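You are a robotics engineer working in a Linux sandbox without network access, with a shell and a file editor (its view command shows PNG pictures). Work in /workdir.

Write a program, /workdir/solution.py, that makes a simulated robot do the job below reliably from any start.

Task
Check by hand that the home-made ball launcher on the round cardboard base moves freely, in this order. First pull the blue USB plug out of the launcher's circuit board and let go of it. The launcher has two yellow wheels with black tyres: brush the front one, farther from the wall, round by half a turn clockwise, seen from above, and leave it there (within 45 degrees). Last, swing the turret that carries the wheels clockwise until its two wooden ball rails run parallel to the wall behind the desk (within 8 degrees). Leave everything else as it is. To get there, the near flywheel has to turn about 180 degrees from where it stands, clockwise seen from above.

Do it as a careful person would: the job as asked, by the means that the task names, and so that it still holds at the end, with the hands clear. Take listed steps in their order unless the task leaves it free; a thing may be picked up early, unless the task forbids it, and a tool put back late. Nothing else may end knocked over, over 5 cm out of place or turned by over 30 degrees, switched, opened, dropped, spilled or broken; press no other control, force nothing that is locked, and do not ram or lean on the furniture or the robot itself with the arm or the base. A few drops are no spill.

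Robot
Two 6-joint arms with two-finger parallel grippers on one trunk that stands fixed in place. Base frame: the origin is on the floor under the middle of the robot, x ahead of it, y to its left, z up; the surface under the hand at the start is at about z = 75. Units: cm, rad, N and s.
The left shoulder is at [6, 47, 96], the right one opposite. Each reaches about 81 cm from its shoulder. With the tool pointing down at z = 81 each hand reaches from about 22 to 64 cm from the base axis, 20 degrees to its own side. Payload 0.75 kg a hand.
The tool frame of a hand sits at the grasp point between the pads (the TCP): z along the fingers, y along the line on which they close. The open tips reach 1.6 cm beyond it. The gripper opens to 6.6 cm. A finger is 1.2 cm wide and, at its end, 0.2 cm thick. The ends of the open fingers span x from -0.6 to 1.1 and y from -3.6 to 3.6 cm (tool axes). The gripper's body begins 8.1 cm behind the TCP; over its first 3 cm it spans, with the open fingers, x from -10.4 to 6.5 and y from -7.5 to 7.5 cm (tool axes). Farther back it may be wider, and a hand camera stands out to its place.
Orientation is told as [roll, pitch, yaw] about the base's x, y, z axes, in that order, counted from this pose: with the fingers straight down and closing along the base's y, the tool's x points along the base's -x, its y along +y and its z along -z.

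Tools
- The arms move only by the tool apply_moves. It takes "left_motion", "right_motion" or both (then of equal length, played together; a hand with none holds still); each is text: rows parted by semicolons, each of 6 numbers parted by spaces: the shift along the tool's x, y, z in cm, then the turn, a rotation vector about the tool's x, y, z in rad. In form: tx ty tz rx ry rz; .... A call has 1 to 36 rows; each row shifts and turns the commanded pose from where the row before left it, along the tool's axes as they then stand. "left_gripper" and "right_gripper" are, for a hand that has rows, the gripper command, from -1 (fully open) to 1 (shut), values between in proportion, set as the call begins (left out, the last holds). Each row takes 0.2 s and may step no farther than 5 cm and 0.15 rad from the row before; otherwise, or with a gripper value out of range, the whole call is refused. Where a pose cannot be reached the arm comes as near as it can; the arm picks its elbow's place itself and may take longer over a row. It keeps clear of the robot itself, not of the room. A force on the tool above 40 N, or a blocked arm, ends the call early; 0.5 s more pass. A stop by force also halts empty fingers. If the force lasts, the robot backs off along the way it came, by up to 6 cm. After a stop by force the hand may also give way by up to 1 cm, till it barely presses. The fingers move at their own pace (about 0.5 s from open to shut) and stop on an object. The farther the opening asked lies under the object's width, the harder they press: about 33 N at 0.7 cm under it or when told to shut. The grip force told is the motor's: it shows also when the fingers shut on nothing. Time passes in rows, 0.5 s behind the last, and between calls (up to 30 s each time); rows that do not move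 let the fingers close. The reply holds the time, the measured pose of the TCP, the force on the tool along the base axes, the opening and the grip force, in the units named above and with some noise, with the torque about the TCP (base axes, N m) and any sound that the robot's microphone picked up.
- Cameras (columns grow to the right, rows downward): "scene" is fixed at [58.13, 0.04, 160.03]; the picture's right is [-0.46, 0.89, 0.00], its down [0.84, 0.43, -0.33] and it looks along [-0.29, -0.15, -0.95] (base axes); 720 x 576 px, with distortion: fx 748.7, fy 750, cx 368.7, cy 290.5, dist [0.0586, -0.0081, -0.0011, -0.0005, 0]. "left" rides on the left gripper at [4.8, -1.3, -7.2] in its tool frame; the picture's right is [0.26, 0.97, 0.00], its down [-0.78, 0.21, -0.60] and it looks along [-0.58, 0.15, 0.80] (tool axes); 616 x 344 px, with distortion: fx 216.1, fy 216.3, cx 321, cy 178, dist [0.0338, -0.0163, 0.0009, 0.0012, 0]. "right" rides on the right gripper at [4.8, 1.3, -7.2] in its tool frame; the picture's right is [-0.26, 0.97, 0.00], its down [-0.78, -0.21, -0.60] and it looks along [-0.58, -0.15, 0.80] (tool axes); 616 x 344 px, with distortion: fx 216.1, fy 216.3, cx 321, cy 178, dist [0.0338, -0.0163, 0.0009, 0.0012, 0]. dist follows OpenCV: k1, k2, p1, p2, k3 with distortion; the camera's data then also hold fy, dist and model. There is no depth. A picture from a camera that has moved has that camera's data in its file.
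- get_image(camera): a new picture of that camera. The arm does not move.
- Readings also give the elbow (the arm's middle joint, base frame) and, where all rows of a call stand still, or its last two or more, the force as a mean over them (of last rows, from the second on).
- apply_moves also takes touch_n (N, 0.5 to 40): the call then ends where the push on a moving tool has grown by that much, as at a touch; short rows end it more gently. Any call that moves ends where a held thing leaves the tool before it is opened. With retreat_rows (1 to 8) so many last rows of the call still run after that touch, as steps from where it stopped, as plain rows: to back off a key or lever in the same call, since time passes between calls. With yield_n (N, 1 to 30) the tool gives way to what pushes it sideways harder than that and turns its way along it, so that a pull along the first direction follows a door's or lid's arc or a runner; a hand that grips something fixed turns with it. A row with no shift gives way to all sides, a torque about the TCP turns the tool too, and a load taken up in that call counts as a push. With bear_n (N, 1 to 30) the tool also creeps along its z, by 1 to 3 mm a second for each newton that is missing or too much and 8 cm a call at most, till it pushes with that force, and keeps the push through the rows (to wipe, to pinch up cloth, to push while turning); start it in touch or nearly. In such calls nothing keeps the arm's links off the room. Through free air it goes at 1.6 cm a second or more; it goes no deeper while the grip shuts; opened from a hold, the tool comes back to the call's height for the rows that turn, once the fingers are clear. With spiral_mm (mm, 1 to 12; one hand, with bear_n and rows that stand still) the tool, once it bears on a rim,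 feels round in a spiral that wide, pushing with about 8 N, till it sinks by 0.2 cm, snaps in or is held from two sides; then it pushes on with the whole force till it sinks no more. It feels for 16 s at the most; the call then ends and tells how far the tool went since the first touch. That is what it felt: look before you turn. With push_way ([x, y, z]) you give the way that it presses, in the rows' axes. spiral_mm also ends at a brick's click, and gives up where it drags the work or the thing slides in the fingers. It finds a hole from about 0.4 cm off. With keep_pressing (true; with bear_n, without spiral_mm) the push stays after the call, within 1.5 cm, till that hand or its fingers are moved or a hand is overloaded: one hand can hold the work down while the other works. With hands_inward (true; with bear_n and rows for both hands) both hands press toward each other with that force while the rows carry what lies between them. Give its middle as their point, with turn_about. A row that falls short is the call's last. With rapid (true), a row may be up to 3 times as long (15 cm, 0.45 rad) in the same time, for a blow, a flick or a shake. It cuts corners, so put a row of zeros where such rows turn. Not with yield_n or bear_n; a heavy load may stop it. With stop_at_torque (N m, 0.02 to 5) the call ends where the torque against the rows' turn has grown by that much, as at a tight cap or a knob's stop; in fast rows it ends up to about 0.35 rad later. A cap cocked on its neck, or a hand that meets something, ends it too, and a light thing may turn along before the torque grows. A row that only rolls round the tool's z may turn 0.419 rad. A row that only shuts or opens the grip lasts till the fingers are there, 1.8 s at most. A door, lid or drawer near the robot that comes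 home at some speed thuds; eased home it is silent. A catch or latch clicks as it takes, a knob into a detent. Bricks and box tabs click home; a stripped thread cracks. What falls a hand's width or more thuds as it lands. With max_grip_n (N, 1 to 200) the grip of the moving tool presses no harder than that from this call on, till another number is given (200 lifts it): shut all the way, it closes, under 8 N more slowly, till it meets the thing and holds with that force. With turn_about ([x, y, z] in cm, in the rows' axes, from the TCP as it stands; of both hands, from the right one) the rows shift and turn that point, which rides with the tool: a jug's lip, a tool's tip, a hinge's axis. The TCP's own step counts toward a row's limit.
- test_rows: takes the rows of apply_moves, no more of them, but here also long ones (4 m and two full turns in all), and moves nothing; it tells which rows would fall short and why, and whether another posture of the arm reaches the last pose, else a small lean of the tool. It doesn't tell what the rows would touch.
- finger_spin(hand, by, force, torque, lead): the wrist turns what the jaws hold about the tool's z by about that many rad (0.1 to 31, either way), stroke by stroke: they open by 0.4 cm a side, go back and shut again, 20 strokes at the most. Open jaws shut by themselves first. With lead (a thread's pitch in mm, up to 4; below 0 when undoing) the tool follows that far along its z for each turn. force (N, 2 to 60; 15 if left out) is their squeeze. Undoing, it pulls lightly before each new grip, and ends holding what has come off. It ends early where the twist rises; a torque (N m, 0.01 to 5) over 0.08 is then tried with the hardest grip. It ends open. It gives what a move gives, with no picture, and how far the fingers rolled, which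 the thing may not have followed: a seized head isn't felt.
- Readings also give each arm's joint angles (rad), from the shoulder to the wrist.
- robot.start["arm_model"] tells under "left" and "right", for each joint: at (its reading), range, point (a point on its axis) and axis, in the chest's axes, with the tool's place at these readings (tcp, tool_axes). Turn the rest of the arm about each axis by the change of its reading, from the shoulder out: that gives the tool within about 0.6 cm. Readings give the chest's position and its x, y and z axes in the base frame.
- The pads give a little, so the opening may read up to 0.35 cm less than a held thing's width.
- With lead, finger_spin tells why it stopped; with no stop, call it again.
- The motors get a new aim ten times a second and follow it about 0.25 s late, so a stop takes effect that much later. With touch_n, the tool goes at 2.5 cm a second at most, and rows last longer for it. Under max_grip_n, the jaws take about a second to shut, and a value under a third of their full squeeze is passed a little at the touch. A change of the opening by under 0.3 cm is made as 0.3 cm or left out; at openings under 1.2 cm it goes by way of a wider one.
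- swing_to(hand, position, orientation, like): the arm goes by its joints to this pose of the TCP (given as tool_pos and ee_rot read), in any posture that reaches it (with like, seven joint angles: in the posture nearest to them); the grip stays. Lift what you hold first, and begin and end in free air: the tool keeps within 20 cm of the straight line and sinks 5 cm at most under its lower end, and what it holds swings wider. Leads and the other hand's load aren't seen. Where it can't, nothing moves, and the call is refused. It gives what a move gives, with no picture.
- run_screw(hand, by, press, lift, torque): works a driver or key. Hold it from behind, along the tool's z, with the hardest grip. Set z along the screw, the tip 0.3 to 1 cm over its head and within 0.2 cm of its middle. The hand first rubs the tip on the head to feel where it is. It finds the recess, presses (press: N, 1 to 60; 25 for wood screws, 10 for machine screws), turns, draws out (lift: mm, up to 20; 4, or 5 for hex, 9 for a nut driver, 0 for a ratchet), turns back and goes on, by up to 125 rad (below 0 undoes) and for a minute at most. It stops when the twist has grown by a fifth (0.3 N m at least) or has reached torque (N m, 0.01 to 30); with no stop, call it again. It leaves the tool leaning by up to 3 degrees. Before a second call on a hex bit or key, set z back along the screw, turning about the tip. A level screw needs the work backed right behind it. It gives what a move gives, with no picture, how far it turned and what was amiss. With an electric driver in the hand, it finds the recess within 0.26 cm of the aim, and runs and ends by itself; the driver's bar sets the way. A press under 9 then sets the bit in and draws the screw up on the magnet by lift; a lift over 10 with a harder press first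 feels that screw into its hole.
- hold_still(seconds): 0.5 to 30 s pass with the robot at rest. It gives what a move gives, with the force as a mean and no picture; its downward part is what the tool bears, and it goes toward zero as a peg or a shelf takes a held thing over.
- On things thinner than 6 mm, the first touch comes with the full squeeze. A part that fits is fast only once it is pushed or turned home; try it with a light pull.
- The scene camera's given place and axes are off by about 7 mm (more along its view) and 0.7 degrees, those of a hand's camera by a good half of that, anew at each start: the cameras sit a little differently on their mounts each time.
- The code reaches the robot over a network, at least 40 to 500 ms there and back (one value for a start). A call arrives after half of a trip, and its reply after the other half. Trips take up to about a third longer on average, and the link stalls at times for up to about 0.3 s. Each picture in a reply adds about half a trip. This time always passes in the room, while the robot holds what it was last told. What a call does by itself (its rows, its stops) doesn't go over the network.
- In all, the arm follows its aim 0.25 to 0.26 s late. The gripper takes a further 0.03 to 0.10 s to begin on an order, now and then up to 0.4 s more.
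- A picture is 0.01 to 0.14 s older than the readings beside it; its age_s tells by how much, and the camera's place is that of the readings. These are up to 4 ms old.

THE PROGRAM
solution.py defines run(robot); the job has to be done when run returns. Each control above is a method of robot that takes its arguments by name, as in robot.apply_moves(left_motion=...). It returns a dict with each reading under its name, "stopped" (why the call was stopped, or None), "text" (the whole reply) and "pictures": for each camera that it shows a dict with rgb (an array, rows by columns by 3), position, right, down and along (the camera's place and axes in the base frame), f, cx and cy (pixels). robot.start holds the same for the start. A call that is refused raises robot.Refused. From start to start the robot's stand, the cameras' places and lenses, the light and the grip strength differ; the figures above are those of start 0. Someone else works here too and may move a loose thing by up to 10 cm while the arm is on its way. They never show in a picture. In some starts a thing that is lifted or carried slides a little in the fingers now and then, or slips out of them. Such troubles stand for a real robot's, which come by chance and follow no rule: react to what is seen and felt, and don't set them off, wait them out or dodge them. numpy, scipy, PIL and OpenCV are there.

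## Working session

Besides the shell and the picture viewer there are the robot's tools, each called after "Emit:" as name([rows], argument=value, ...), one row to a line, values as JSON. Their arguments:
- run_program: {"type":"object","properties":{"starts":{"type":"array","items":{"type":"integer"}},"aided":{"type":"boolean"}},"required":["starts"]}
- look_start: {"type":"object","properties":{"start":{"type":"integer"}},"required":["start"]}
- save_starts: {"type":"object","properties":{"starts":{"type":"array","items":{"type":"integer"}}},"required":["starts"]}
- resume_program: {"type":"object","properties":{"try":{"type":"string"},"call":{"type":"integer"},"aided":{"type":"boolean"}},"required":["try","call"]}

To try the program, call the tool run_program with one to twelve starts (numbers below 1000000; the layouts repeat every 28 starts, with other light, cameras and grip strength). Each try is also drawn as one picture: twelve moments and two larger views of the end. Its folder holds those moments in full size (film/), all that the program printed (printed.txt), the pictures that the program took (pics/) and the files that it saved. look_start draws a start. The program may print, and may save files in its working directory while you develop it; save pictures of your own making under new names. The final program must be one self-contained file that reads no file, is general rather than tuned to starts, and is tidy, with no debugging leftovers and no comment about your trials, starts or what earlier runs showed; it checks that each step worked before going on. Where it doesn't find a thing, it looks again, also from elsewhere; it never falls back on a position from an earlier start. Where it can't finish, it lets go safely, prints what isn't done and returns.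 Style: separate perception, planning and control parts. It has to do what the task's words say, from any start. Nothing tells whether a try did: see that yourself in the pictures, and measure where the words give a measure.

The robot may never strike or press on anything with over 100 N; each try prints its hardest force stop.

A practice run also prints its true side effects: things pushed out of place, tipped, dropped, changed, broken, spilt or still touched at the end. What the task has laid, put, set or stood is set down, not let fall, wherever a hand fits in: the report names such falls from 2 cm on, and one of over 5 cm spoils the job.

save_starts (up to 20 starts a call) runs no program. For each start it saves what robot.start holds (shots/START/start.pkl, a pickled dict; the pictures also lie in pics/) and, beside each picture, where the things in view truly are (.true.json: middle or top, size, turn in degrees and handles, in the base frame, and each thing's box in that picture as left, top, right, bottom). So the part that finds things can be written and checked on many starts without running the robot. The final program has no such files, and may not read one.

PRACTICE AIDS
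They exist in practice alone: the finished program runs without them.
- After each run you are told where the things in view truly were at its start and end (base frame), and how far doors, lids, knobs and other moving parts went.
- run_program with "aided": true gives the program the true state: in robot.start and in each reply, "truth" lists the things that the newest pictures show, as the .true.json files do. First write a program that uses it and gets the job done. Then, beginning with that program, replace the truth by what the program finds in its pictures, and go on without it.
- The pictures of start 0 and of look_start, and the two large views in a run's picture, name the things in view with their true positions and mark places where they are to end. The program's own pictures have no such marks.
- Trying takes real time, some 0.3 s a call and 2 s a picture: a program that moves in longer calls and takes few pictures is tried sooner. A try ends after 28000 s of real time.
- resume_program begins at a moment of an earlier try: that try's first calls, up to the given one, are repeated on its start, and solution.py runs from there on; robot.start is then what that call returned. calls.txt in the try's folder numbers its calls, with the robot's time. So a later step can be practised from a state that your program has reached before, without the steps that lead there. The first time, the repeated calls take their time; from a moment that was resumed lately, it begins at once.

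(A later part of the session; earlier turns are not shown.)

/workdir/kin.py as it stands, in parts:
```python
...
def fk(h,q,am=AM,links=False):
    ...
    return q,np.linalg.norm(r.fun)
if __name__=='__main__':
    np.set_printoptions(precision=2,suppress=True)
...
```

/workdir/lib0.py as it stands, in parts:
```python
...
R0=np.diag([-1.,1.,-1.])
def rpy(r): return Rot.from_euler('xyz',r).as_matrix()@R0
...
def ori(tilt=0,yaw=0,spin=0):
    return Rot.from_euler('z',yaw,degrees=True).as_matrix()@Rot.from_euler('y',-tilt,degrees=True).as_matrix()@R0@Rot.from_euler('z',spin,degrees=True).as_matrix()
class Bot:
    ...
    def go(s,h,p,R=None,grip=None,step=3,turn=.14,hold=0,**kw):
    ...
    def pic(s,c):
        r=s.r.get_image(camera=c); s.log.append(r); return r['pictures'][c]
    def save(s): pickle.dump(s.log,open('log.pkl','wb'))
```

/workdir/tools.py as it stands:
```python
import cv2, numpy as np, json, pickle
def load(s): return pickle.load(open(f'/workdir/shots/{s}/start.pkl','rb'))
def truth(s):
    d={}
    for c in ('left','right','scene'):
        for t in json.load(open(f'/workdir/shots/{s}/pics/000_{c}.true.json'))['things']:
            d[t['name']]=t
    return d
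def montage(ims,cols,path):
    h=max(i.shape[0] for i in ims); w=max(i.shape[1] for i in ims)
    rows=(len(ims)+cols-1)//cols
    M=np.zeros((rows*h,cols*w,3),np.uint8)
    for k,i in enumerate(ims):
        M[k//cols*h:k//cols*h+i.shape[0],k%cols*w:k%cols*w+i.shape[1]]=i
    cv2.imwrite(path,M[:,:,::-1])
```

```bash
cd /workdir; cat lib0.py > solution.py; cat >> solution.py <<'E'
def run(robot):
    b=Bot(robot)
    b.go('left',[25,28,108],ori())
    b.go('right',[36,-12,95],ori(20))
    b.go('right',[40,-6,88],ori(10),grip=-0.1)
    b.pic('right')
    b.go('right',[39,-6,83],ori(20))
    b.pic('right')
    b.go('right',[36,-10,92],ori(30))
    b.go('right',[36,-10,92],ori(50,0,-90))
    b.pic('right')
    b.go('right',[36,-10,92],ori(60,0,-180))
    b.pic('right');b.pic('scene')
    b.go('right',[42,-6,90],ori(70,0,-180))
    b.pic('right')
    b.go('right',[38,-6,84],ori(60,0,-180))
    b.pic('right')
    b.go('right',[40,-6,81],ori(55,0,-180))
    b.pic('right');b.pic('scene')
    b.go('right',[41.5,-6,79.5],ori(50,0,-180))
    b.pic('right');b.pic('scene')
    b.go('right',[36,-10,92],ori(60,0,-180))
    b.go('right',[44,-3,98],ori(60,20,-180))
    b.pic('right')
    b.go('right',[50,0,96],ori(60,30,-180))
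    b.pic('right');b.pic('scene')
    b.go('right',[40,-15,98],ori(60,20,-180))
    b.save()
E
```

```text
(no output)
```

Emit:
run_program(starts=[0], aided=true)

```text
start 0: the program ran to its end; ended at 29 s after 29 calls; force stops 0; side effects: none; picture: runs/004_start0/film.png
truly, at the start (base frame, cm): usb plug middle [45.3, -5.9, 76.7], turned -90.0 degrees; near flywheel middle [48.1, 0.1, 90.0], turned to -0.0 degrees (shut 0.0, open 360.0); launcher turret middle [49.3, 12.1, 97.4], turned to 20.0 degrees (shut 0.0, open 30.0); jumper wire middle [46.5, -5.7, 83.3]; jumper wire middle [47.0, -6.9, 83.2]; jumper wire middle [47.9, -0.2, 81.0]; jumper wire middle [37.3, 7.7, 74.6]; jumper wire middle [42.9, 6.5, 76.6]; hot glue stick middle [51.8, -23.9, 76.3], turned -16.0 degrees; hot glue stick middle [52.1, -22.7, 76.3], turned -16.0 degrees; jumper wire middle [37.0, 8.6, 74.1]; hot glue stick middle [52.4, -21.5, 76.3], turned -16.0 degrees; far flywheel middle [58.0, 3.6, 90.2], turned to -0.0 degrees (shut 0.0, open 360.0); jumper wire middle [42.5, 10.1, 75.9]; jumper wire middle [49.6, -16.1, 76.2]; jumper wire middle [45.2, -14.2, 75.5]
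truly, at the end (base frame, cm): usb plug middle [45.3, -5.9, 76.7], turned -90.0 degrees; near flywheel middle [48.1, 0.1, 90.0], turned to -0.0 degrees (shut 0.0, open 360.0); launcher turret middle [49.3, 12.1, 97.4], turned to 20.0 degrees (shut 0.0, open 30.0); jumper wire middle [47.0, -6.9, 83.2]; jumper wire middle [46.5, -5.7, 83.3]; jumper wire middle [44.2, -5.0, 77.6]; jumper wire middle [47.9, -0.2, 81.0]; jumper wire middle [45.2, -14.2, 75.5]; jumper wire middle [43.4, -4.9, 76.3]; jumper wire middle [49.6, -16.1, 76.2]; sensor lead middle [52.9, -8.6, 77.9]; sensor lead middle [53.2, -8.6, 78.0]; sensor lead middle [53.4, -8.6, 78.0]; sensor lead middle [53.6, -8.6, 78.0]; jumper wire middle [43.6, -1.9, 75.8]; far flywheel middle [58.0, 3.6, 90.2], turned to -0.0 degrees (shut 0.0, open 360.0)
truly, parts that move: near flywheel turns from 0 (shut) to 360 (open) degrees: -0 at the start, -0 to -0 on the way, -0 at the end; launcher turret turns from 0 (shut) to 30 (open) degrees: 20 at the start, 20 to 20 on the way, 20 at the end; far flywheel turns from 0 (shut) to 360 (open) degrees: -0 at the start, -0 to -0 on the way, -0 at the end
8, 2.4] w 6.59 0.1 J [0.983, 0.258, 0.0, 1.625, -0.326, 1.082, 1.117] None []
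right cmd [40 -6 88] got [39.94 -6.05 88.26] err [-0.06 -0.05  0.26] rot err [-0.1 -0.6 -0.1] F [-12.8, -17.4, -1.8] w 3.59 0.0 J [0.935, 0.623, 0.0, 1.251, -0.162, 1.164, 0.993] None []
right cmd [39 -6 83] got [39.38 -6.03 83.58] err [ 0.38 -0.03  0.58] rot err [ 0.1  0.2 -0.2] F [4.6, 4.0, 3.7] w 3.59 0.0 J [0.995, 0.632, 0.0, 1.436, -0.367, 0.915, 1.201] None []
right cmd [ 36 -10  92] got [36.3  -9.82 90.76] err [ 0.3   0.18 -1.24] rot err [-1.   0.6 -0.3] F [8.8, 15.9, -4.0] w 3.59 0.1 J [1.072, 0.36, 0.0, 1.688, -0.578, 0.934, 1.382] None []
right cmd [ 36 -10  92] got [ 36.28 -10.12  91.32] err [ 0.28 -0.12 -0.68] rot err [-0.8 -0.  -1.1] F [4.9, 11.8, -2.3] w 3.59 0.1 J [1.19, 0.36, 0.0, 1.847, -1.107, 0.937, 0.333] None []
right cmd [ 36 -10  92] got [36.23 -9.98 92.49] err [0.23 0.02 0.49] rot err [ 0.6 -0.7 -0.8] F [0.1, 1.4, 3.5] w 3.59 0.1 J [1.239, 0.374, 0.0, 1.904, -1.344, 1.012, -1.004] None []
right cmd [42 -6 90] got [41.75 -6.16 90.05] err [-0.25 -0.16  0.05] rot err [-0.3  0.3  0.3] F [-6.3, -12.4, 4.0] w 3.59 0.0 J [1.175, 0.609, 0.0, 1.702, -1.559, 1.045, -0.911] None []
right cmd [38 -6 84] got [38.48 -5.91 84.77] err [0.48 0.09 0.77] rot err [ 0.2 -1.2 -0.4] F [0.4, 2.5, 4.5] w 3.59 0.0 J [1.222, 0.658, 0.0, 1.721, -1.429, 0.984, -0.892] None []
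right cmd [40 -6 81] got [40.06 -6.14 81.25] err [ 0.06 -0.14  0.25] rot err [-0.2 -0.8 -0.1] F [-6.5, -13.0, 6.7] w 3.59 0.1 J [1.166, 0.721, 0.0, 1.681, -1.388, 0.887, -0.935] None []
right cmd [41.5 -6.  79.5] got [41.6  -6.11 79.75] err [ 0.1  -0.11  0.25] rot err [-0.3 -0.7 -0.3] F [-7.5, -14.1, 6.6] w 3.59 0.0 J [1.114, 0.75, 0.0, 1.621, -1.292, 0.813, -1.052] None []
right cmd [ 36 -10  92] got [36.3  -9.75 90.8 ] err [ 0.3   0.25 -1.2 ] rot err [-1.1  0.4 -0.2] F [5.9, 14.5, -7.1] w 3.59 0.0 J [1.236, 0.414, 0.0, 1.895, -1.342, 0.998, -1.012] None []
right cmd [44 -3 98] got [43.91 -3.21 97.46] err [-0.09 -0.21 -0.54] rot err [-1.  -0.1 -0.5] F [-6.5, -9.2, -2.2] w 3.59 0.0 J [1.056, 0.401, 0.0, 1.646, -1.318, 0.635, -1.482] None []
right cmd [50  0 96] got [49.81 -0.15 96.03] err [-0.19 -0.15  0.03] rot err [-0.5 -0.4 -0.2] F [-11.0, -13.2, 2.5] w 3.59 0.1 J [0.929, 0.546, 0.0, 1.456, -1.237, 0.379, -1.723] None []
right cmd [ 40 -15  98] got [ 40.2  -14.77  96.98] err [ 0.2   0.23 -1.02] rot err [-1.   0.5 -0. ] F [10.0, 11.3, -3.5] w 3.59 0.0 J [0.972, 0.077, 0.0, 2.149, -1.607, 0.531, -1.187] None []
```

```bash
cd /workdir; cat >> tools.py <<'E'
import glob
def sheet(run,cam='right',sel=None,k=1.4,cols=2,crop=None,out='v/a.png'):
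    fs=sorted(glob.glob(f'/workdir/runs/{run}*/pics/*{cam}.png'))
    if sel is not None: fs=[fs[i] for i in sel if -len(fs)<=i<len(fs)]
    ims=[]
    for f in fs:
        i=cv2.imread(f)[:,:,::-1]
        if crop: i=i[crop[1]:crop[3],crop[0]:crop[2]]
        i=cv2.resize(i,None,fx=k,fy=k,interpolation=cv2.INTER_CUBIC).copy()
        cv2.putText(i,f.split('/')[-1][:3],(3,18),0,.6,(255,255,0),2); ims.append(i)
    montage(ims,cols,out)
E
python3 -c "
from tools import *
sheet('004',sel=[1,2,4,5,6,7,8,9,10],k=1.0,cols=3)
sheet('004',sel=[7,8],k=3,cols=1,crop=(100,20,540,260),out='v/b.png')
"
```

```text
(no output)
```

View /workdir/v/a.png

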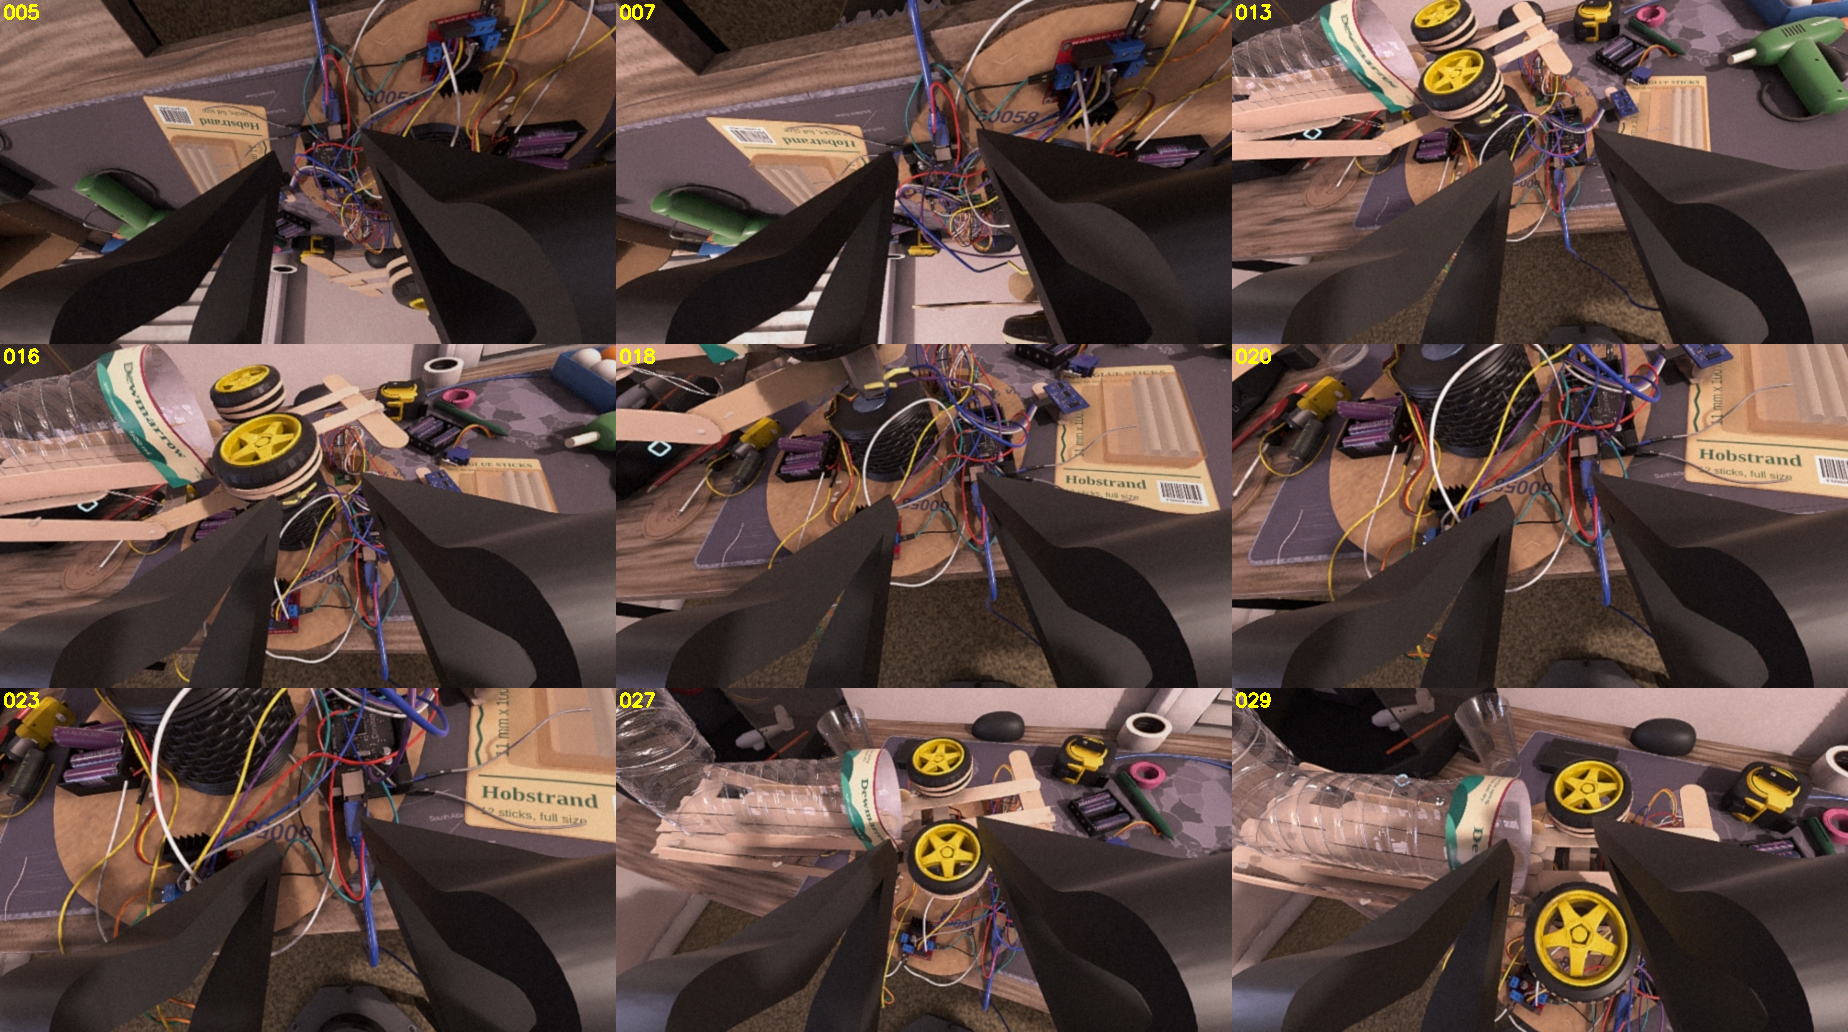

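View /workdir/v/b.png

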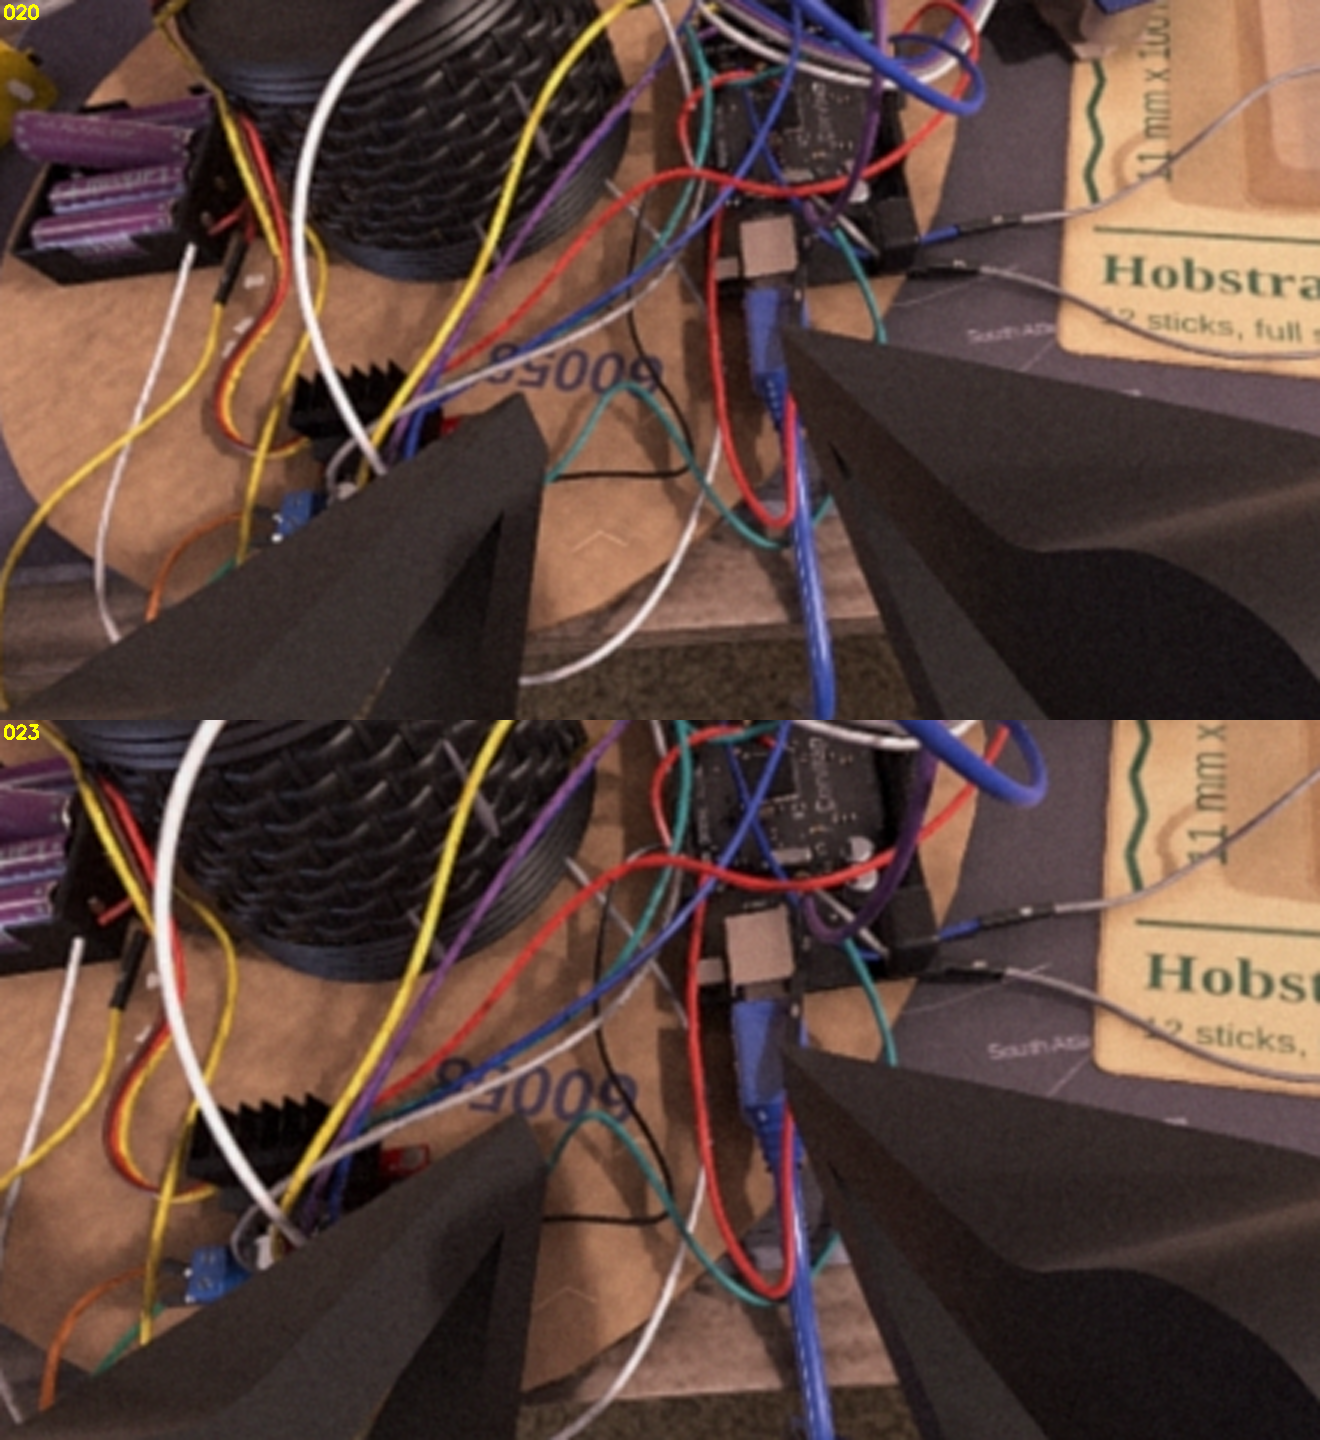

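```bash
cd /workdir; cat >> tools.py <<'E'
def log(run): return pickle.load(open(sorted(glob.glob(f'/workdir/runs/{run}*/log.pkl'))[0],'rb'))
def camR(p): return np.array([p['right'],p['down'],p['along']])
def camK(p): return np.array([[p['f'],0,p['cx']],[0,p['fy'],p['cy']],[0,0,1.]])
def proj(p,X):
    X=np.atleast_2d(np.array(X,float)); c=(X-p['position'])@camR(p).T
    return cv2.projectPoints(c,np.zeros(3),np.zeros(3),camK(p),np.array(p['dist'],float))[0][:,0]
E
python3 -c "
from tools import *
from lib0 import *
np.set_printoptions(precision=2,suppress=True)
print(cv2.__version__,hasattr(cv2,'SIFT_create'))
L=log('004')
for r in L:
    for c,p in r['pictures'].items():
        if c!='right':continue
        T=r['truth']; 
        if isinstance(T,dict): T=T.get('things',T)
        print(r.keys() if r is L[3] else '',r.get('right_tool_pos'))
        for t in T:
            if t['name'] in('usb plug','near flywheel','far flywheel'):
                b=t.get('box'); print('   ',t['name'],b,np.array([b[0]+b[2],b[1]+b[3]])/2 if b else '',proj(p,t['centre'])[0])
names={}
for r in L+log('003'):
    for t in r.get('truth',[]): names[(t['name'],tuple(t['centre']))]=t
for k,t in names.items(): print({a:b for a,b in t.items() if a!='box'})
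"
```

```text
4.12.0 True
dict_keys(['stopped', 'text', 'taken', 'truth', 'pictures']) None
    usb plug None  [331.35 123.07]
    near flywheel None  [463.18 268.32]
 None
    usb plug None  [333.43 142.15]
    near flywheel None  [489.4  341.16]
 None
    usb plug None  [379.66 108.98]
    near flywheel None  [286.63 208.96]
 None
    usb plug None  [308.03 165.55]
    near flywheel None  [185.91  79.65]
 None
    usb plug None  [346.95 215.88]
    near flywheel None  [213.15 107.15]
    far flywheel None  [197.03  41.07]
 None
    usb plug None  [331.04 140.44]
    near flywheel None  [124.94 -52.15]
 None
    usb plug None  [320.29 122.84]
    near flywheel None  [365.31 222.34]
 None
    usb plug None  [316.49 123.81]
    near flywheel None  [77315.65 63884.91]
 None
    usb plug None  [377.77 229.86]
    near flywheel None  [311.85 157.11]
    far flywheel None  [299.93  65.35]
 None
    usb plug None  [393.88 297.93]
    near flywheel None  [327.88 232.73]
    far flywheel None  [332.03  99.55]
{'name': 'usb plug', 'centre': [45.3, -5.9, 76.7], 'size': [1.4, 1.2, 4.4], 'yaw': -90.0, 'tilt': 90, 'foot_top_z': [76.2, 77.3]}
{'name': 'near flywheel', 'centre': [48.1, 0.1, 90.0], 'moves': 'turns', 'axis': [0.0, 0.0, 1.0], 'pivot': [48.1, 0.1, 90.0], 'now': -0.0, 'shut_open': [0.0, 360.0]}
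{'name': 'launcher turret', 'centre': [49.3, 12.1, 97.4], 'handles': [[50.7, -8.1, 88.1]], 'moves': 'turns', 'axis': [0.0, 0.0, 1.0], 'pivot': [54.6, 2.9, 84.8], 'now': 20.0, 'shut_open': [0.0, 30.0]}
{'name': 'jumper wire', 'centre': [47.0, -6.9, 83.2], 'corners': [[52.6, -9.4, 78.0], [49.9, -1.9, 85.6], [43.5, -5.6, 85.7], [45.7, -9.0, 81.8]], 'top_z': 86.5}
{'name': 'jumper wire', 'centre': [46.5, -5.7, 83.3], 'corners': [[49.0, -1.0, 85.3], [49.0, -1.0, 85.3], [43.8, -6.9, 83.5], [45.3, -7.0, 84.6]], 'top_z': 85.4}
{'name': 'hot glue stick', 'centre': [51.8, -23.9, 76.3], 'size': [10.0, 1.1, 1.1], 'yaw': -16.0, 'tilt': 15, 'foot_top_z': [75.7, 77.0]}
{'name': 'hot glue stick', 'centre': [52.1, -22.7, 76.3], 'size': [10.0, 1.1, 1.1], 'yaw': -16.0, 'tilt': 15, 'foot_top_z': [75.7, 77.0]}
{'name': 'hot glue stick', 'centre': [52.4, -21.5, 76.3], 'size': [10.0, 1.1, 1.1], 'yaw': -16.0, 'tilt': 15, 'foot_top_z': [75.7, 77.0]}
{'name': 'jumper wire', 'centre': [49.6, -16.1, 76.2], 'corners': [[50.8, -20.1, 76.5], [48.5, -12.0, 75.7], [48.5, -12.0, 75.7], [50.8, -20.1, 76.5]], 'top_z': 76.9}
{'name': 'jumper wire', 'centre': [45.2, -14.2, 75.5], 'corners': [[47.2, -10.9, 75.7], [47.2, -10.9, 75.7], [44.0, -17.8, 75.5], [44.0, -17.8, 75.5]], 'top_z': 75.7}
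{'name': 'opened glue stick pack', 'centre': [52.4, -20.1, 76.0], 'size': [11.0, 19.0, 1.4], 'yaw': -106.0, 'tilt': 0, 'foot_top_z': [75.3, 76.7]}
{'name': 'jumper wire', 'centre': [44.2, -5.0, 77.6], 'corners': [[49.3, -5.0, 77.7], [49.3, -5.0, 77.7], [40.7, -5.3, 77.3], [40.8, -5.7, 77.4]], 'top_z': 77.8}
{'name': 'sensor lead', 'centre': [53.2, -8.6, 78.0], 'corners': [[55.7, -12.7, 76.8], [55.4, -4.5, 78.6], [52.8, -5.9, 79.0], [52.2, -10.4, 77.3]], 'top_z': 79.1}
{'name': 'sensor lead', 'centre': [52.9, -8.6, 77.9], 'corners': [[55.5, -12.8, 76.8], [55.2, -4.5, 78.6], [52.9, -5.3, 78.9], [52.0, -10.4, 77.3]], 'top_z': 78.9}
{'name': 'sensor lead', 'centre': [53.4, -8.6, 78.0], 'corners': [[55.9, -12.7, 76.8], [55.6, -4.5, 78.6], [53.1, -6.0, 79.1], [52.0, -10.0, 77.6]], 'top_z': 79.2}
{'name': 'ultrasonic sensor', 'centre': [57.4, -14.5, 76.2], 'size': [7.9, 4.1, 1.6], 'yaw': -170.0, 'tilt': 1, 'foot_top_z': [75.3, 77.0]}
{'name': 'jumper wire', 'centre': [43.4, -4.9, 76.3], 'corners': [[47.4, -7.4, 77.5], [42.4, 0.1, 76.2], [42.4, 0.1, 76.2], [43.8, -8.0, 76.1]], 'top_z': 77.5}
{'name': 'jumper wire', 'centre': [47.9, -0.2, 81.0], 'corners': [[52.4, -4.1, 79.4], [41.4, 2.1, 77.4], [41.4, 2.1, 77.4], [52.4, -4.3, 77.4]], 'top_z': 82.9}
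{'name': 'jumper wire', 'centre': [43.6, -1.9, 75.8], 'corners': [[52.6, -1.2, 75.9], [39.0, 4.4, 76.3], [38.6, -1.3, 75.8], [48.3, -3.7, 75.8]], 'top_z': 76.3}
{'name': 'sensor lead', 'centre': [53.6, -8.6, 78.0], 'corners': [[56.1, -12.6, 76.7], [55.8, -4.5, 78.6], [53.3, -6.0, 79.1], [52.2, -10.0, 77.6]], 'top_z': 79.2}
{'name': 'far flywheel', 'centre': [58.0, 3.6, 90.2], 'moves': 'turns', 'axis': [0.0, 0.0, 1.0], 'pivot': [58.0, 3.6, 90.2], 'now': -0.0, 'shut_open': [0.0, 360.0]}
{'name': 'jumper wire', 'centre': [42.9, 6.5, 76.6], 'corners': [[51.9, 7.9, 77.4], [51.9, 7.9, 77.4], [33.8, 6.0, 74.2], [33.8, 6.0, 74.2]], 'top_z': 77.4}
{'name': 'jumper wire', 'centre': [37.3, 7.7, 74.6], 'corners': [[42.5, 7.0, 76.5], [41.5, 8.6, 76.8], [34.4, 9.0, 72.7], [34.2, 5.8, 72.1]], 'top_z': 76.8}
{'name': 'jumper wire', 'centre': [37.0, 8.6, 74.1], 'corners': [[41.8, 7.0, 76.3], [39.7, 9.1, 76.0], [34.2, 9.1, 72.4], [35.0, 5.5, 72.3]], 'top_z': 76.3}
{'name': 'jumper wire', 'centre': [42.5, 10.1, 75.9], 'corners': [[51.2, 11.0, 76.7], [51.2, 11.0, 76.7], [37.3, 8.2, 75.5], [38.9, 5.2, 76.3]], 'top_z': 76.7}
{'name': 'ball launcher', 'centre': [55.0, 3.8, 79.9], 'size': [32.3, 31.8, 9.2], 'yaw': -92.0, 'tilt': 0, 'foot_top_z': [75.3, 84.5]}
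{'name': 'usb charger', 'centre': [30.0, -20.7, 64.8], 'size': [3.0, 3.6, 4.7], 'yaw': 180.0, 'tilt': 90, 'foot_top_z': [63.0, 66.6]}
{'name': 'adapter cord', 'centre': [40.4, -51.3, 75.5], 'corners': [[43.9, -43.2, 75.7], [40.4, -41.6, 75.3], [33.0, -62.4, 75.7], [35.3, -62.7, 75.2]], 'top_z': 76.3}
{'name': '9 volt adapter', 'centre': [47.2, -50.5, 77.6], 'size': [4.5, 7.0, 4.6], 'yaw': -90.0, 'tilt': 0, 'foot_top_z': [75.3, 79.9]}
{'name': 'glue gun', 'centre': [57.5, -40.5, 77.1], 'size': [18.5, 14.3, 3.5], 'yaw': -78.0, 'tilt': 0, 'foot_top_z': [75.3, 78.8], 'handles': [[54.7, -37.6, 76.9]]}
```

```bash
cd /workdir; cat > sfm.py <<'E'
"""dev only: landmark map of the desk, to measure true camera poses"""
from tools import *
from scipy.spatial.transform import Rotation as Rot
from scipy.optimize import least_squares
from scipy.sparse import lil_matrix, coo_matrix
import scipy.sparse as sp, scipy.sparse.linalg as spl
sift=cv2.SIFT_create(contrastThreshold=0.015)
def feats(p,n=2500):
    g=cv2.cvtColor(p['rgb'],cv2.COLOR_RGB2GRAY)
    g=cv2.createCLAHE(2,(6,6)).apply(g)
    kp,d=sift.detectAndCompute(g,None)
    o=np.argsort([-k.response for k in kp])[:n]
    uv=np.array([kp[i].pt for i in o])-0.25; d=d[o]; d=np.sqrt(d/d.sum(1,keepdims=True))
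    xy=cv2.undistortPoints(uv[:,None],camK(p),np.array(p['dist'],float))[:,0]
    return uv,xy,d.astype(np.float32)
def match(a,b,r=.8):
    S=a@b.T; j=S.argmax(1); s1=S[np.arange(len(a)),j]; back=S.argmax(0)
    S[np.arange(len(a)),j]=-1; s2=S.max(1)
    ok=(np.sqrt(np.maximum(2-2*s1,0))<r*np.sqrt(2-2*s2))&(back[j]==np.arange(len(a)))
    return np.c_[np.nonzero(ok)[0],j[ok]]
def shift(s): return np.array(truth(s)['usb plug']['centre'])-[45.3,-5.9,76.7]
def tri(Cs,Rs,xy):
    A=np.zeros((3,3));b=np.zeros(3)
    for C,R,x in zip(Cs,Rs,xy):
        d=R.T@np.r_[x,1];d/=np.linalg.norm(d);P=np.eye(3)-np.outer(d,d);A+=P;b+=P@C
    return np.linalg.solve(A+1e-9*np.eye(3),b)
def skew(v):
    S=np.zeros((len(v),3,3));S[:,0,1]=-v[:,2];S[:,0,2]=v[:,1];S[:,1,0]=v[:,2];S[:,1,2]=-v[:,0];S[:,2,0]=-v[:,1];S[:,2,1]=v[:,0];return S
def ba(C,R,X,ci,pi,xy,f,C0,R0,sC,sR,scale,iters=8):
    nc=len(C)
    for it in range(iters):
        c=np.einsum('nij,nj->ni',R[ci],X[pi]-C[ci]); z=np.maximum(c[:,2],1)
        r=(c[:,:2]/z[:,None]-xy)*f[ci][:,None]; e=np.linalg.norm(r,axis=1)
        w=1/np.sqrt(1+(e/scale)**2)/0.5
        D=np.zeros((len(c),2,3));D[:,0,0]=D[:,1,1]=1/z;D[:,:,2]=-c[:,:2]/z[:,None]**2;D*=(f[ci]*w)[:,None,None]
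        JX=D@R[ci];Jr=-D@skew(c)
        V=np.concatenate([Jr,-JX,JX],2)
        col=np.concatenate([ci[:,None]*6+np.arange(6),6*nc+pi[:,None]*3+np.arange(3)],1)
        rows=np.arange(2*len(c)).reshape(-1,2,1)+0*col[:,None]
        J=coo_matrix((V.ravel(),(rows.ravel(),(col[:,None]+0*rows).ravel())),shape=(2*len(c),6*nc+3*len(X))).tocsr()
        pr=np.c_[Rot.from_matrix(R@R0.transpose(0,2,1)).as_rotvec(),C-C0].ravel(); pw=np.c_[np.repeat(1/sR[:,None],3,1),np.repeat(1/sC[:,None],3,1)].ravel()**2
        H=(J.T@J).tocsr();g=J.T@(r*w[:,None]).ravel();g[:6*nc]+=pw*pr
        A=H[:6*nc,:6*nc].toarray()+np.diag(pw);B=H[:6*nc,6*nc:]
        Dm=np.zeros((len(X),3,3));np.add.at(Dm,pi,JX.transpose(0,2,1)@JX);Dm+=0.05*np.eye(3)
        Di=sp.bsr_matrix((np.linalg.inv(Dm),np.arange(len(X)),np.arange(len(X)+1))).tocsr()
        BD=B@Di;dc=-np.linalg.solve(A-(BD@B.T).toarray(),g[:6*nc]-BD@g[6*nc:]);dx=-Di@(g[6*nc:]+B.T@dc)
        dc=dc.reshape(-1,6);R=Rot.from_rotvec(dc[:,:3]).as_matrix()@R;C=C+dc[:,3:];X=X+dx.reshape(-1,3)
    return C,R,X,e
if __name__=='__main__':
    np.set_printoptions(precision=2,suppress=True)
    P=[]
    for s in range(28):
        S=load(s)
        for c in('scene','right','left'):
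            if c!='scene' and s>9: continue
            p=dict(S['pictures'][c]);p['position']=p['position']-shift(s);p['tag']=(s,c);p['hand']=c!='scene';P.append(p)
    for run in('003','004'):
        for k,r in enumerate(log(run)):
            for c,p in r['pictures'].items():
                if c!='scene': p=dict(p);p['tag']=(run,k);p['hand']=True;P.append(p)
    F=[feats(p) for p in P];n=len(P)
    C0=np.array([p['position'] for p in P]);R0=Rot.from_matrix(np.array([camR(p) for p in P])).as_matrix();f=np.array([p['f'] for p in P])
    M={}
    for i in range(n):
        for j in range(i):
            m=match(F[i][2],F[j][2])
            if len(m)<12: continue
            a=np.c_[F[i][1][m[:,0]],np.ones(len(m))]@R0[i];b=np.c_[F[j][1][m[:,1]],np.ones(len(m))]@R0[j]
            a/=np.linalg.norm(a,axis=1)[:,None];b/=np.linalg.norm(b,axis=1)[:,None]
            t=C0[j]-C0[i];ab=(a*b).sum(1);s=(a@t-ab*(b@t))/(1-ab**2+1e-9);u=(ab*(a@t)-b@t)/(1-ab**2+1e-9)
            Xa=C0[i]+s[:,None]*a;Xb=C0[j]+u[:,None]*b
            ok=(s>4)&(u>4)&(np.linalg.norm(Xa-Xb,axis=1)<6)&(Xa[:,2]<100)&(Xa[:,2]>62)&(Xa[:,0]>36)&(Xa[:,0]<110)
            m=m[ok]
            if len(m)<12: continue
            E,k=cv2.findEssentialMat(F[i][1][m[:,0]],F[j][1][m[:,1]],np.eye(3),cv2.RANSAC,.999,1.0/min(f[i],f[j]))
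            if k is None or k.sum()<12: continue
            M[i,j]=m[k.ravel()>0]
    par={};mem={}
    def find(a):
        if a not in par: par[a]=a;mem[a]={a[0]}
        while par[a]!=a: a=par[a]
        return a
    for (i,j),m in sorted(M.items(),key=lambda x:-len(x[1])):
        for a,b in m:
            ra,rb=find((i,a)),find((j,b))
            if ra!=rb and not mem[ra]&mem[rb]: par[ra]=rb;mem[rb]|=mem[ra]
    T={}
    for a in list(par): T.setdefault(find(a),[]).append(a)
    T=[t for t in T.values() if len(t)>=3];print(len(T),'tracks')
    X=np.array([tri([C0[i] for i,k in t],[R0[i] for i,k in t],[F[i][1][k] for i,k in t]) for t in T])
    keep=(X[:,2]>60)&(X[:,2]<105)&(X[:,0]>35);T=[t for t,k in zip(T,keep) if k];X=X[keep]
    ci=np.array([i for t in T for i,k in t]);ki=np.array([k for t in T for i,k in t]);pi=np.array([q for q,t in enumerate(T) for _ in t]);xy=np.array([F[i][1][k] for i,k in zip(ci,ki)])
    hand=np.array([p['hand'] for p in P]);sC=np.where(hand,2,.7);sR=np.where(hand,.1,.012)
    C,R=C0.copy(),R0.copy()
    for sc in(30,10,4,2,1,.7): 
        C,R,X,e=ba(C,R,X,ci,pi,xy,f,C0,R0,sC,sR,sc);print(sc,np.median(e))
    good=e<1.5
    cnt=np.bincount(pi[good],minlength=len(X));good&=cnt[pi]>=3
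    for i,p in enumerate(P):
        if p['hand']: print(p['tag'],(good&(ci==i)).sum(),'dC',C[i]-C0[i],'drot(base)',np.degrees(Rot.from_matrix(R[i].T@R0[i]).as_rotvec()))
    pickle.dump(dict(X=X,pi=pi[good],ci=ci[good],D=np.array([F[i][2][k] for i,k in zip(ci[good],ki[good])]),C=C,R=R,tags=[p['tag'] for p in P],hand=hand),open('map.pkl','wb'))
E
time python3 sfm.py
```

```text
3573 tracks
30 0.589077889816634
10 0.47210293686604177
4 0.4258611614121564
2 0.3942022110266519
1 0.357643030029973
0.7 0.3345463320016727
(0, 'right') 469 dC [ 0.47 -0.04 -0.72] drot(base) [-5.27 -2.43  2.  ]
(0, 'left') 230 dC [ 0.21 -0.51  0.1 ] drot(base) [ 0.4  -1.75  1.57]
(1, 'right') 302 dC [-0.1   0.31 -0.17] drot(base) [ 0.66 -1.71 -1.73]
(1, 'left') 131 dC [-0.89 -0.85  1.06] drot(base) [ 2.1  -3.52 -3.6 ]
(2, 'right') 352 dC [ 0.26 -0.43  0.58] drot(base) [-1.83  1.45  0.55]
(2, 'left') 141 dC [1.13 0.42 0.77] drot(base) [-0.04  1.64  0.17]
(3, 'right') 526 dC [0.12 0.32 1.22] drot(base) [-1.05  0.11 -1.27]
(3, 'left') 235 dC [-0.19  0.03  1.19] drot(base) [-1.4   1.71  2.  ]
(4, 'right') 494 dC [ 0.38 -0.02  0.07] drot(base) [ 0.61 -0.24 -0.53]
(4, 'left') 181 dC [ 0.02 -0.26  0.81] drot(base) [1.59 0.76 1.6 ]
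(5, 'right') 366 dC [ 0.66 -0.06 -0.03] drot(base) [-0.5  -1.69 -0.16]
(5, 'left') 154 dC [0.76 0.41 0.2 ] drot(base) [ 2.03  0.95 -1.68]
(6, 'right') 514 dC [ 0.29 -0.27  0.55] drot(base) [3.3  1.14 0.3 ]
(6, 'left') 116 dC [-0.07  0.32  0.2 ] drot(base) [-1.61 -0.36 -5.67]
(7, 'right') 378 dC [ 0.19 -0.16  1.36] drot(base) [ 0.24  1.81 -0.34]
(7, 'left') 125 dC [ 0.24 -0.92  0.77] drot(base) [ 0.39 -0.79 -1.53]
(8, 'right') 331 dC [ 0.49  0.28 -0.12] drot(base) [-1.38  0.12 -0.01]
(8, 'left') 200 dC [0.65 0.07 0.05] drot(base) [ 0.46  1.34 -0.1 ]
(9, 'right') 399 dC [-0.06  0.41 -0.33] drot(base) [ 1.47 -1.93  2.94]
(9, 'left') 151 dC [ 0.85 -0.52 -0.01] drot(base) [-0.83 -0.33  1.33]
('003', 3) 469 dC [ 0.01  0.31 -2.01] drot(base) [-5.59 -1.25 -1.04]
('003', 5) 457 dC [-0.29  0.16 -1.15] drot(base) [-3.81 -2.93 -0.92]
('003', 8) 236 dC [ 0.85 -0.21 -0.55] drot(base) [-3.42 -4.13  4.43]
('003', 10) 139 dC [0.91 0.19 0.02] drot(base) [-2.73 -4.19  5.44]
('003', 12) 32 dC [0.73 1.16 0.85] drot(base) [-1.81 -3.48  6.71]
('003', 16) 170 dC [0.89 0.22 0.06] drot(base) [-5.03 -1.99  4.52]
('003', 18) 86 dC [ 0.5   0.88 -0.02] drot(base) [-5.16 -1.4   5.66]
('004', 3) 211 dC [ 0.44 -0.05 -0.51] drot(base) [-3.93 -4.02  3.77]
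('004', 5) 134 dC [ 0.53  0.06 -0.26] drot(base) [-3.65 -3.85  4.85]
('004', 8) 77 dC [1.11 1.25 0.86] drot(base) [-2.61 -4.34  4.98]
('004', 10) 211 dC [0.19 1.82 1.02] drot(base) [-2.39 -4.4   5.  ]
('004', 13) 154 dC [-0.05  2.1   1.11] drot(base) [-2.57 -4.19  5.03]
('004', 15) 208 dC [-0.    2.    0.96] drot(base) [-2.31 -4.13  5.43]
('004', 17) 186 dC [0.05 2.01 0.88] drot(base) [-2.54 -3.77  5.54]
('004', 20) 152 dC [0.1  1.97 0.79] drot(base) [-2.85 -3.72  5.47]
('004', 24) 232 dC [-0.26  1.94  0.69] drot(base) [-3.5  -4.7   3.78]
('004', 26) 115 dC [-0.45  2.12  0.31] drot(base) [-4.2  -4.32  3.57]
real	0m50.837s
user	1m25.898s
sys	0m7.607s
```

```bash
cd /workdir; cat >> sfm.py <<'E'
_map=None
def locate(p,s=0):
    """true pose (C,R) of a picture in the base frame of start s"""
    global _map
    if _map is None: _map=pickle.load(open('/workdir/map.pkl','rb'))
    m=_map;uv,xy,d=feats(p);S=d@m['D'].T
    j=S.argmax(1);s1=S.max(1);pj=m['pi'][j]
    S[m['pi'][None]==pj[:,None]]=-1;s2=S.max(1)
    ok=np.sqrt(np.maximum(2-2*s1,0))<.85*np.sqrt(2-2*s2)
    X=m['X'][pj[ok]]+shift(s%28 if s<28 else s);x=xy[ok].astype(float)
    if len(X)<10: return None
    g,rv,tv,inl=cv2.solvePnPRansac(X,x,np.eye(3),None,iterationsCount=2000,reprojectionError=2/p['f'],flags=cv2.SOLVEPNP_AP3P)
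    if not g or len(inl)<10: return None
    rv,tv=cv2.solvePnPRefineLM(X[inl[:,0]],x[inl[:,0]],np.eye(3),None,rv,tv)
    R=cv2.Rodrigues(rv)[0];return -R.T@tv[:,0],R,len(inl)
E
cat > e1.py <<'E'
from sfm import *
from kin import *
np.set_printoptions(precision=2,suppress=True,linewidth=150)
m=pickle.load(open('map.pkl','rb'));D=[]
for run in('003','004'):
    L=log(run)
    for k,r in enumerate(L):
        if 'right_tool_pos' in r: last=r
        if (run,k) in m['tags']:
            i=m['tags'].index((run,k));p=r['pictures']['right'];Q=m['R'][i].T@camR(p)
            t=np.array(last['right_tool_pos']);O=rpy(last['right_ee_rot'])
            tt=m['C'][i]+Q@(t-p['position'])
            print(run,k,t,'tcp err',tt-t,'mount',O.T@(p['position']-t),np.array(last['right_joint angles']))
            D.append((np.array(last['right_joint angles']),t,O,p,m['C'][i],m['R'][i]))
def f(x,pr=False):
    out=[]
    for q,t,O,p,C,R in D:
        P0,O0=fk('right',q);P,O1=fk('right',q+np.insert(x[:6],2,0));Q=O1@O0.T
        c=P+Q@(p['position']-P0)+O1@x[6:9];Rc=camR(p)@Q.T@Rot.from_rotvec(O1@x[9:12]).as_matrix().T
        e=np.r_[c-C,np.degrees(Rot.from_matrix(Rc.T@R).as_rotvec())]
        if pr: print(e)
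        out.append(e)
    return np.r_[np.ravel(out)/.3,x[6:9]/.3,x[9:]/.006,x[:6]/.05]
r=least_squares(f,np.zeros(12),loss='soft_l1');f(r.x,True);print(np.degrees(r.x[:6]),r.x[6:9],np.degrees(r.x[9:]))
E
python3 e1.py
```

```text
003 3 [ 41.13  -9.42 108.38] tcp err [ 0.13 -0.43 -1.74] mount [ 4.81  1.31 -6.84] [ 0.82  0.77  0.    0.28 -0.    2.08  0.82]
003 5 [ 41.36  -9.05 105.63] tcp err [ 0.07 -0.41 -0.82] mount [ 4.81  1.29 -7.24] [0.8  0.84 0.   0.24 0.06 2.11 0.82]
003 8 [ 28.68 -13.12  92.41] tcp err [ 1.38 -0.08 -0.02] mount [ 4.88  1.26 -7.18] [ 1.06  0.2   0.    1.79 -0.18  1.09  1.14]
003 10 [ 31.76 -12.91  87.67] tcp err [1.26 0.79 0.65] mount [ 4.85  1.31 -7.24] [ 1.14  0.27  0.    1.96 -0.7   0.8   1.62]
003 12 [ 35.33 -12.8   84.2 ] tcp err [0.77 2.2  1.4 ] mount [ 4.86  1.27 -7.17] [ 1.23  0.51  0.    2.05 -1.53  0.96  2.48]
003 16 [ 39.18 -27.14  92.84] tcp err [ 0.84  0.01 -0.08] mount [ 4.83  1.22 -7.18] [ 0.59  0.09  0.    1.92 -0.12  0.99 -0.4 ]
003 18 [ 42.33 -23.79  89.67] tcp err [ 0.    0.88 -0.48] mount [ 4.85  1.29 -7.19] [ 0.5   0.14  0.    2.03  0.28  0.56 -0.97]
004 3 [39.94 -6.05 88.26] tcp err [ 0.94 -0.04  0.03] mount [ 4.85  1.33 -7.21] [ 0.94  0.62  0.    1.25 -0.16  1.16  0.99]
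004 5 [39.38 -6.03 83.58] tcp err [0.94 0.37 0.3 ] mount [ 4.86  1.25 -7.14] [ 0.99  0.63  0.    1.44 -0.37  0.92  1.2 ]
004 8 [ 36.28 -10.12  91.32] tcp err [0.96 1.64 1.12] mount [ 4.82  1.3  -7.25] [ 1.19  0.36  0.    1.85 -1.11  0.94  0.33]
004 10 [36.23 -9.98 92.49] tcp err [0.65 1.87 1.29] mount [ 4.82  1.28 -7.24] [ 1.24  0.37  0.    1.9  -1.34  1.01 -1.  ]
004 13 [41.75 -6.16 90.05] tcp err [0.34 2.26 1.44] mount [ 4.81  1.26 -7.2 ] [ 1.18  0.61  0.    1.7  -1.56  1.04 -0.91]
004 15 [38.48 -5.91 84.77] tcp err [0.41 2.1  1.21] mount [ 4.81  1.32 -7.22] [ 1.22  0.66  0.    1.72 -1.43  0.98 -0.89]
004 17 [40.06 -6.14 81.25] tcp err [0.46 1.99 1.05] mount [ 4.82  1.27 -7.17] [ 1.17  0.72  0.    1.68 -1.39  0.89 -0.94]
004 20 [41.6  -6.11 79.75] tcp err [0.53 1.82 0.91] mount [ 4.79  1.28 -7.22] [ 1.11  0.75  0.    1.62 -1.29  0.81 -1.05]
004 24 [43.91 -3.21 97.46] tcp err [0.23 1.69 0.83] mount [ 4.88  1.26 -7.21] [ 1.06  0.4   0.    1.65 -1.32  0.64 -1.48]
004 26 [49.81 -0.15 96.03] tcp err [-0.04  1.73  0.33] mount [ 4.86  1.27 -7.13] [ 0.93  0.55  0.    1.46 -1.24  0.38 -1.72]
[ 0.03 -0.3   0.96  1.78 -1.94  0.54]
[ 0.22 -0.1   0.03 -0.06 -0.24  0.51]
[-0.37 -0.04 -0.2   0.19 -0.18  0.  ]
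[-0.41  0.04 -0.39 -0.09 -0.04 -0.17]
[-0.53  0.01 -0.79 -0.1  -0.13 -0.52]
[ 0.01 -0.54 -0.24  0.23 -0.37  0.08]
[ 0.14 -0.82 -0.41  0.6  -0.55 -0.04]
[-0.19 -0.18 -0.37  0.05 -0.05  0.05]
[-0.24 -0.14 -0.45  0.1  -0.19 -0.15]
[-0.34 -0.2  -0.26 -0.12 -0.21 -0.22]
[-0.33  0.01 -0.27 -0.01 -0.18 -0.11]
[-0.35 -0.13 -0.41  0.01 -0.26 -0.13]
[-0.27 -0.08 -0.38 -0.   -0.13 -0.08]
[-0.25 -0.08 -0.41  0.04 -0.3  -0.  ]
[-0.22 -0.12 -0.39  0.09 -0.31  0.01]
[-0.18 -0.19 -0.16  0.04 -0.3  -0.04]
[-0.14 -0.33 -0.14  0.15 -0.46 -0.05]
[ 1.32  0.75 -0.84 -5.72  0.71 -0.95] [ 0.01 -0.06  0.46] [-0.04  0.   -0.01]
```

```bash
cd /workdir; cat >> sfm.py <<'E'
def truepic(p,s=0):
    r=locate(p,s)
    if r is None: return None
    q=dict(p);q['position']=r[0];q['right'],q['down'],q['along']=r[1];return q
def mappic(run,k):
    m=pickle.load(open('/workdir/map.pkl','rb'));i=m['tags'].index((run,k))
    q=dict(log(run)[k]['pictures']['right'] if isinstance(run,str) else load(run)['pictures'][k]);q['position']=m['C'][i];q['right'],q['down'],q['along']=m['R'][i];return q
def ortho(p,z,x0,x1,y0,y1,k=60,grid=1):
    X,Y=np.meshgrid(np.arange(x1,x0,-1/k),np.arange(y1,y0,-1/k),indexing='ij')
    uv=proj(p,np.c_[X.ravel(),Y.ravel(),np.full(X.size,z)]).reshape(X.shape+(2,)).astype(np.float32)
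    im=cv2.remap(p['rgb'],uv[...,0],uv[...,1],cv2.INTER_CUBIC)
    if grid:
        for x in np.arange(np.ceil(x0),x1,grid):
            r=int((x1-x)*k);cv2.putText(im,'%g'%x,(0,r),0,.4,(255,255,255))
            for y in np.arange(np.ceil(y0),y1,grid): cv2.circle(im,(int((y1-y)*k),r),1,(255,255,255),-1)
        for y in np.arange(np.ceil(y0),y1,grid): cv2.putText(im,'%g'%y,(int((y1-y)*k),10),0,.4,(255,255,255))
    return im
E
python3 -c "
from sfm import *
montage([ortho(mappic('004',k),77.3,38,50,-9.5,-2.5) for k in(20,17,13,3)],4,'v/a.png')
montage([ortho(mappic(*k),z,42,64,-14,10,35) for k,z in((('004',26),91.3),(('004',24),88.1),((2,'scene'),91.3),((2,'scene'),88.1))],2,'v/b.png')
"
```

```text
(no output)
```

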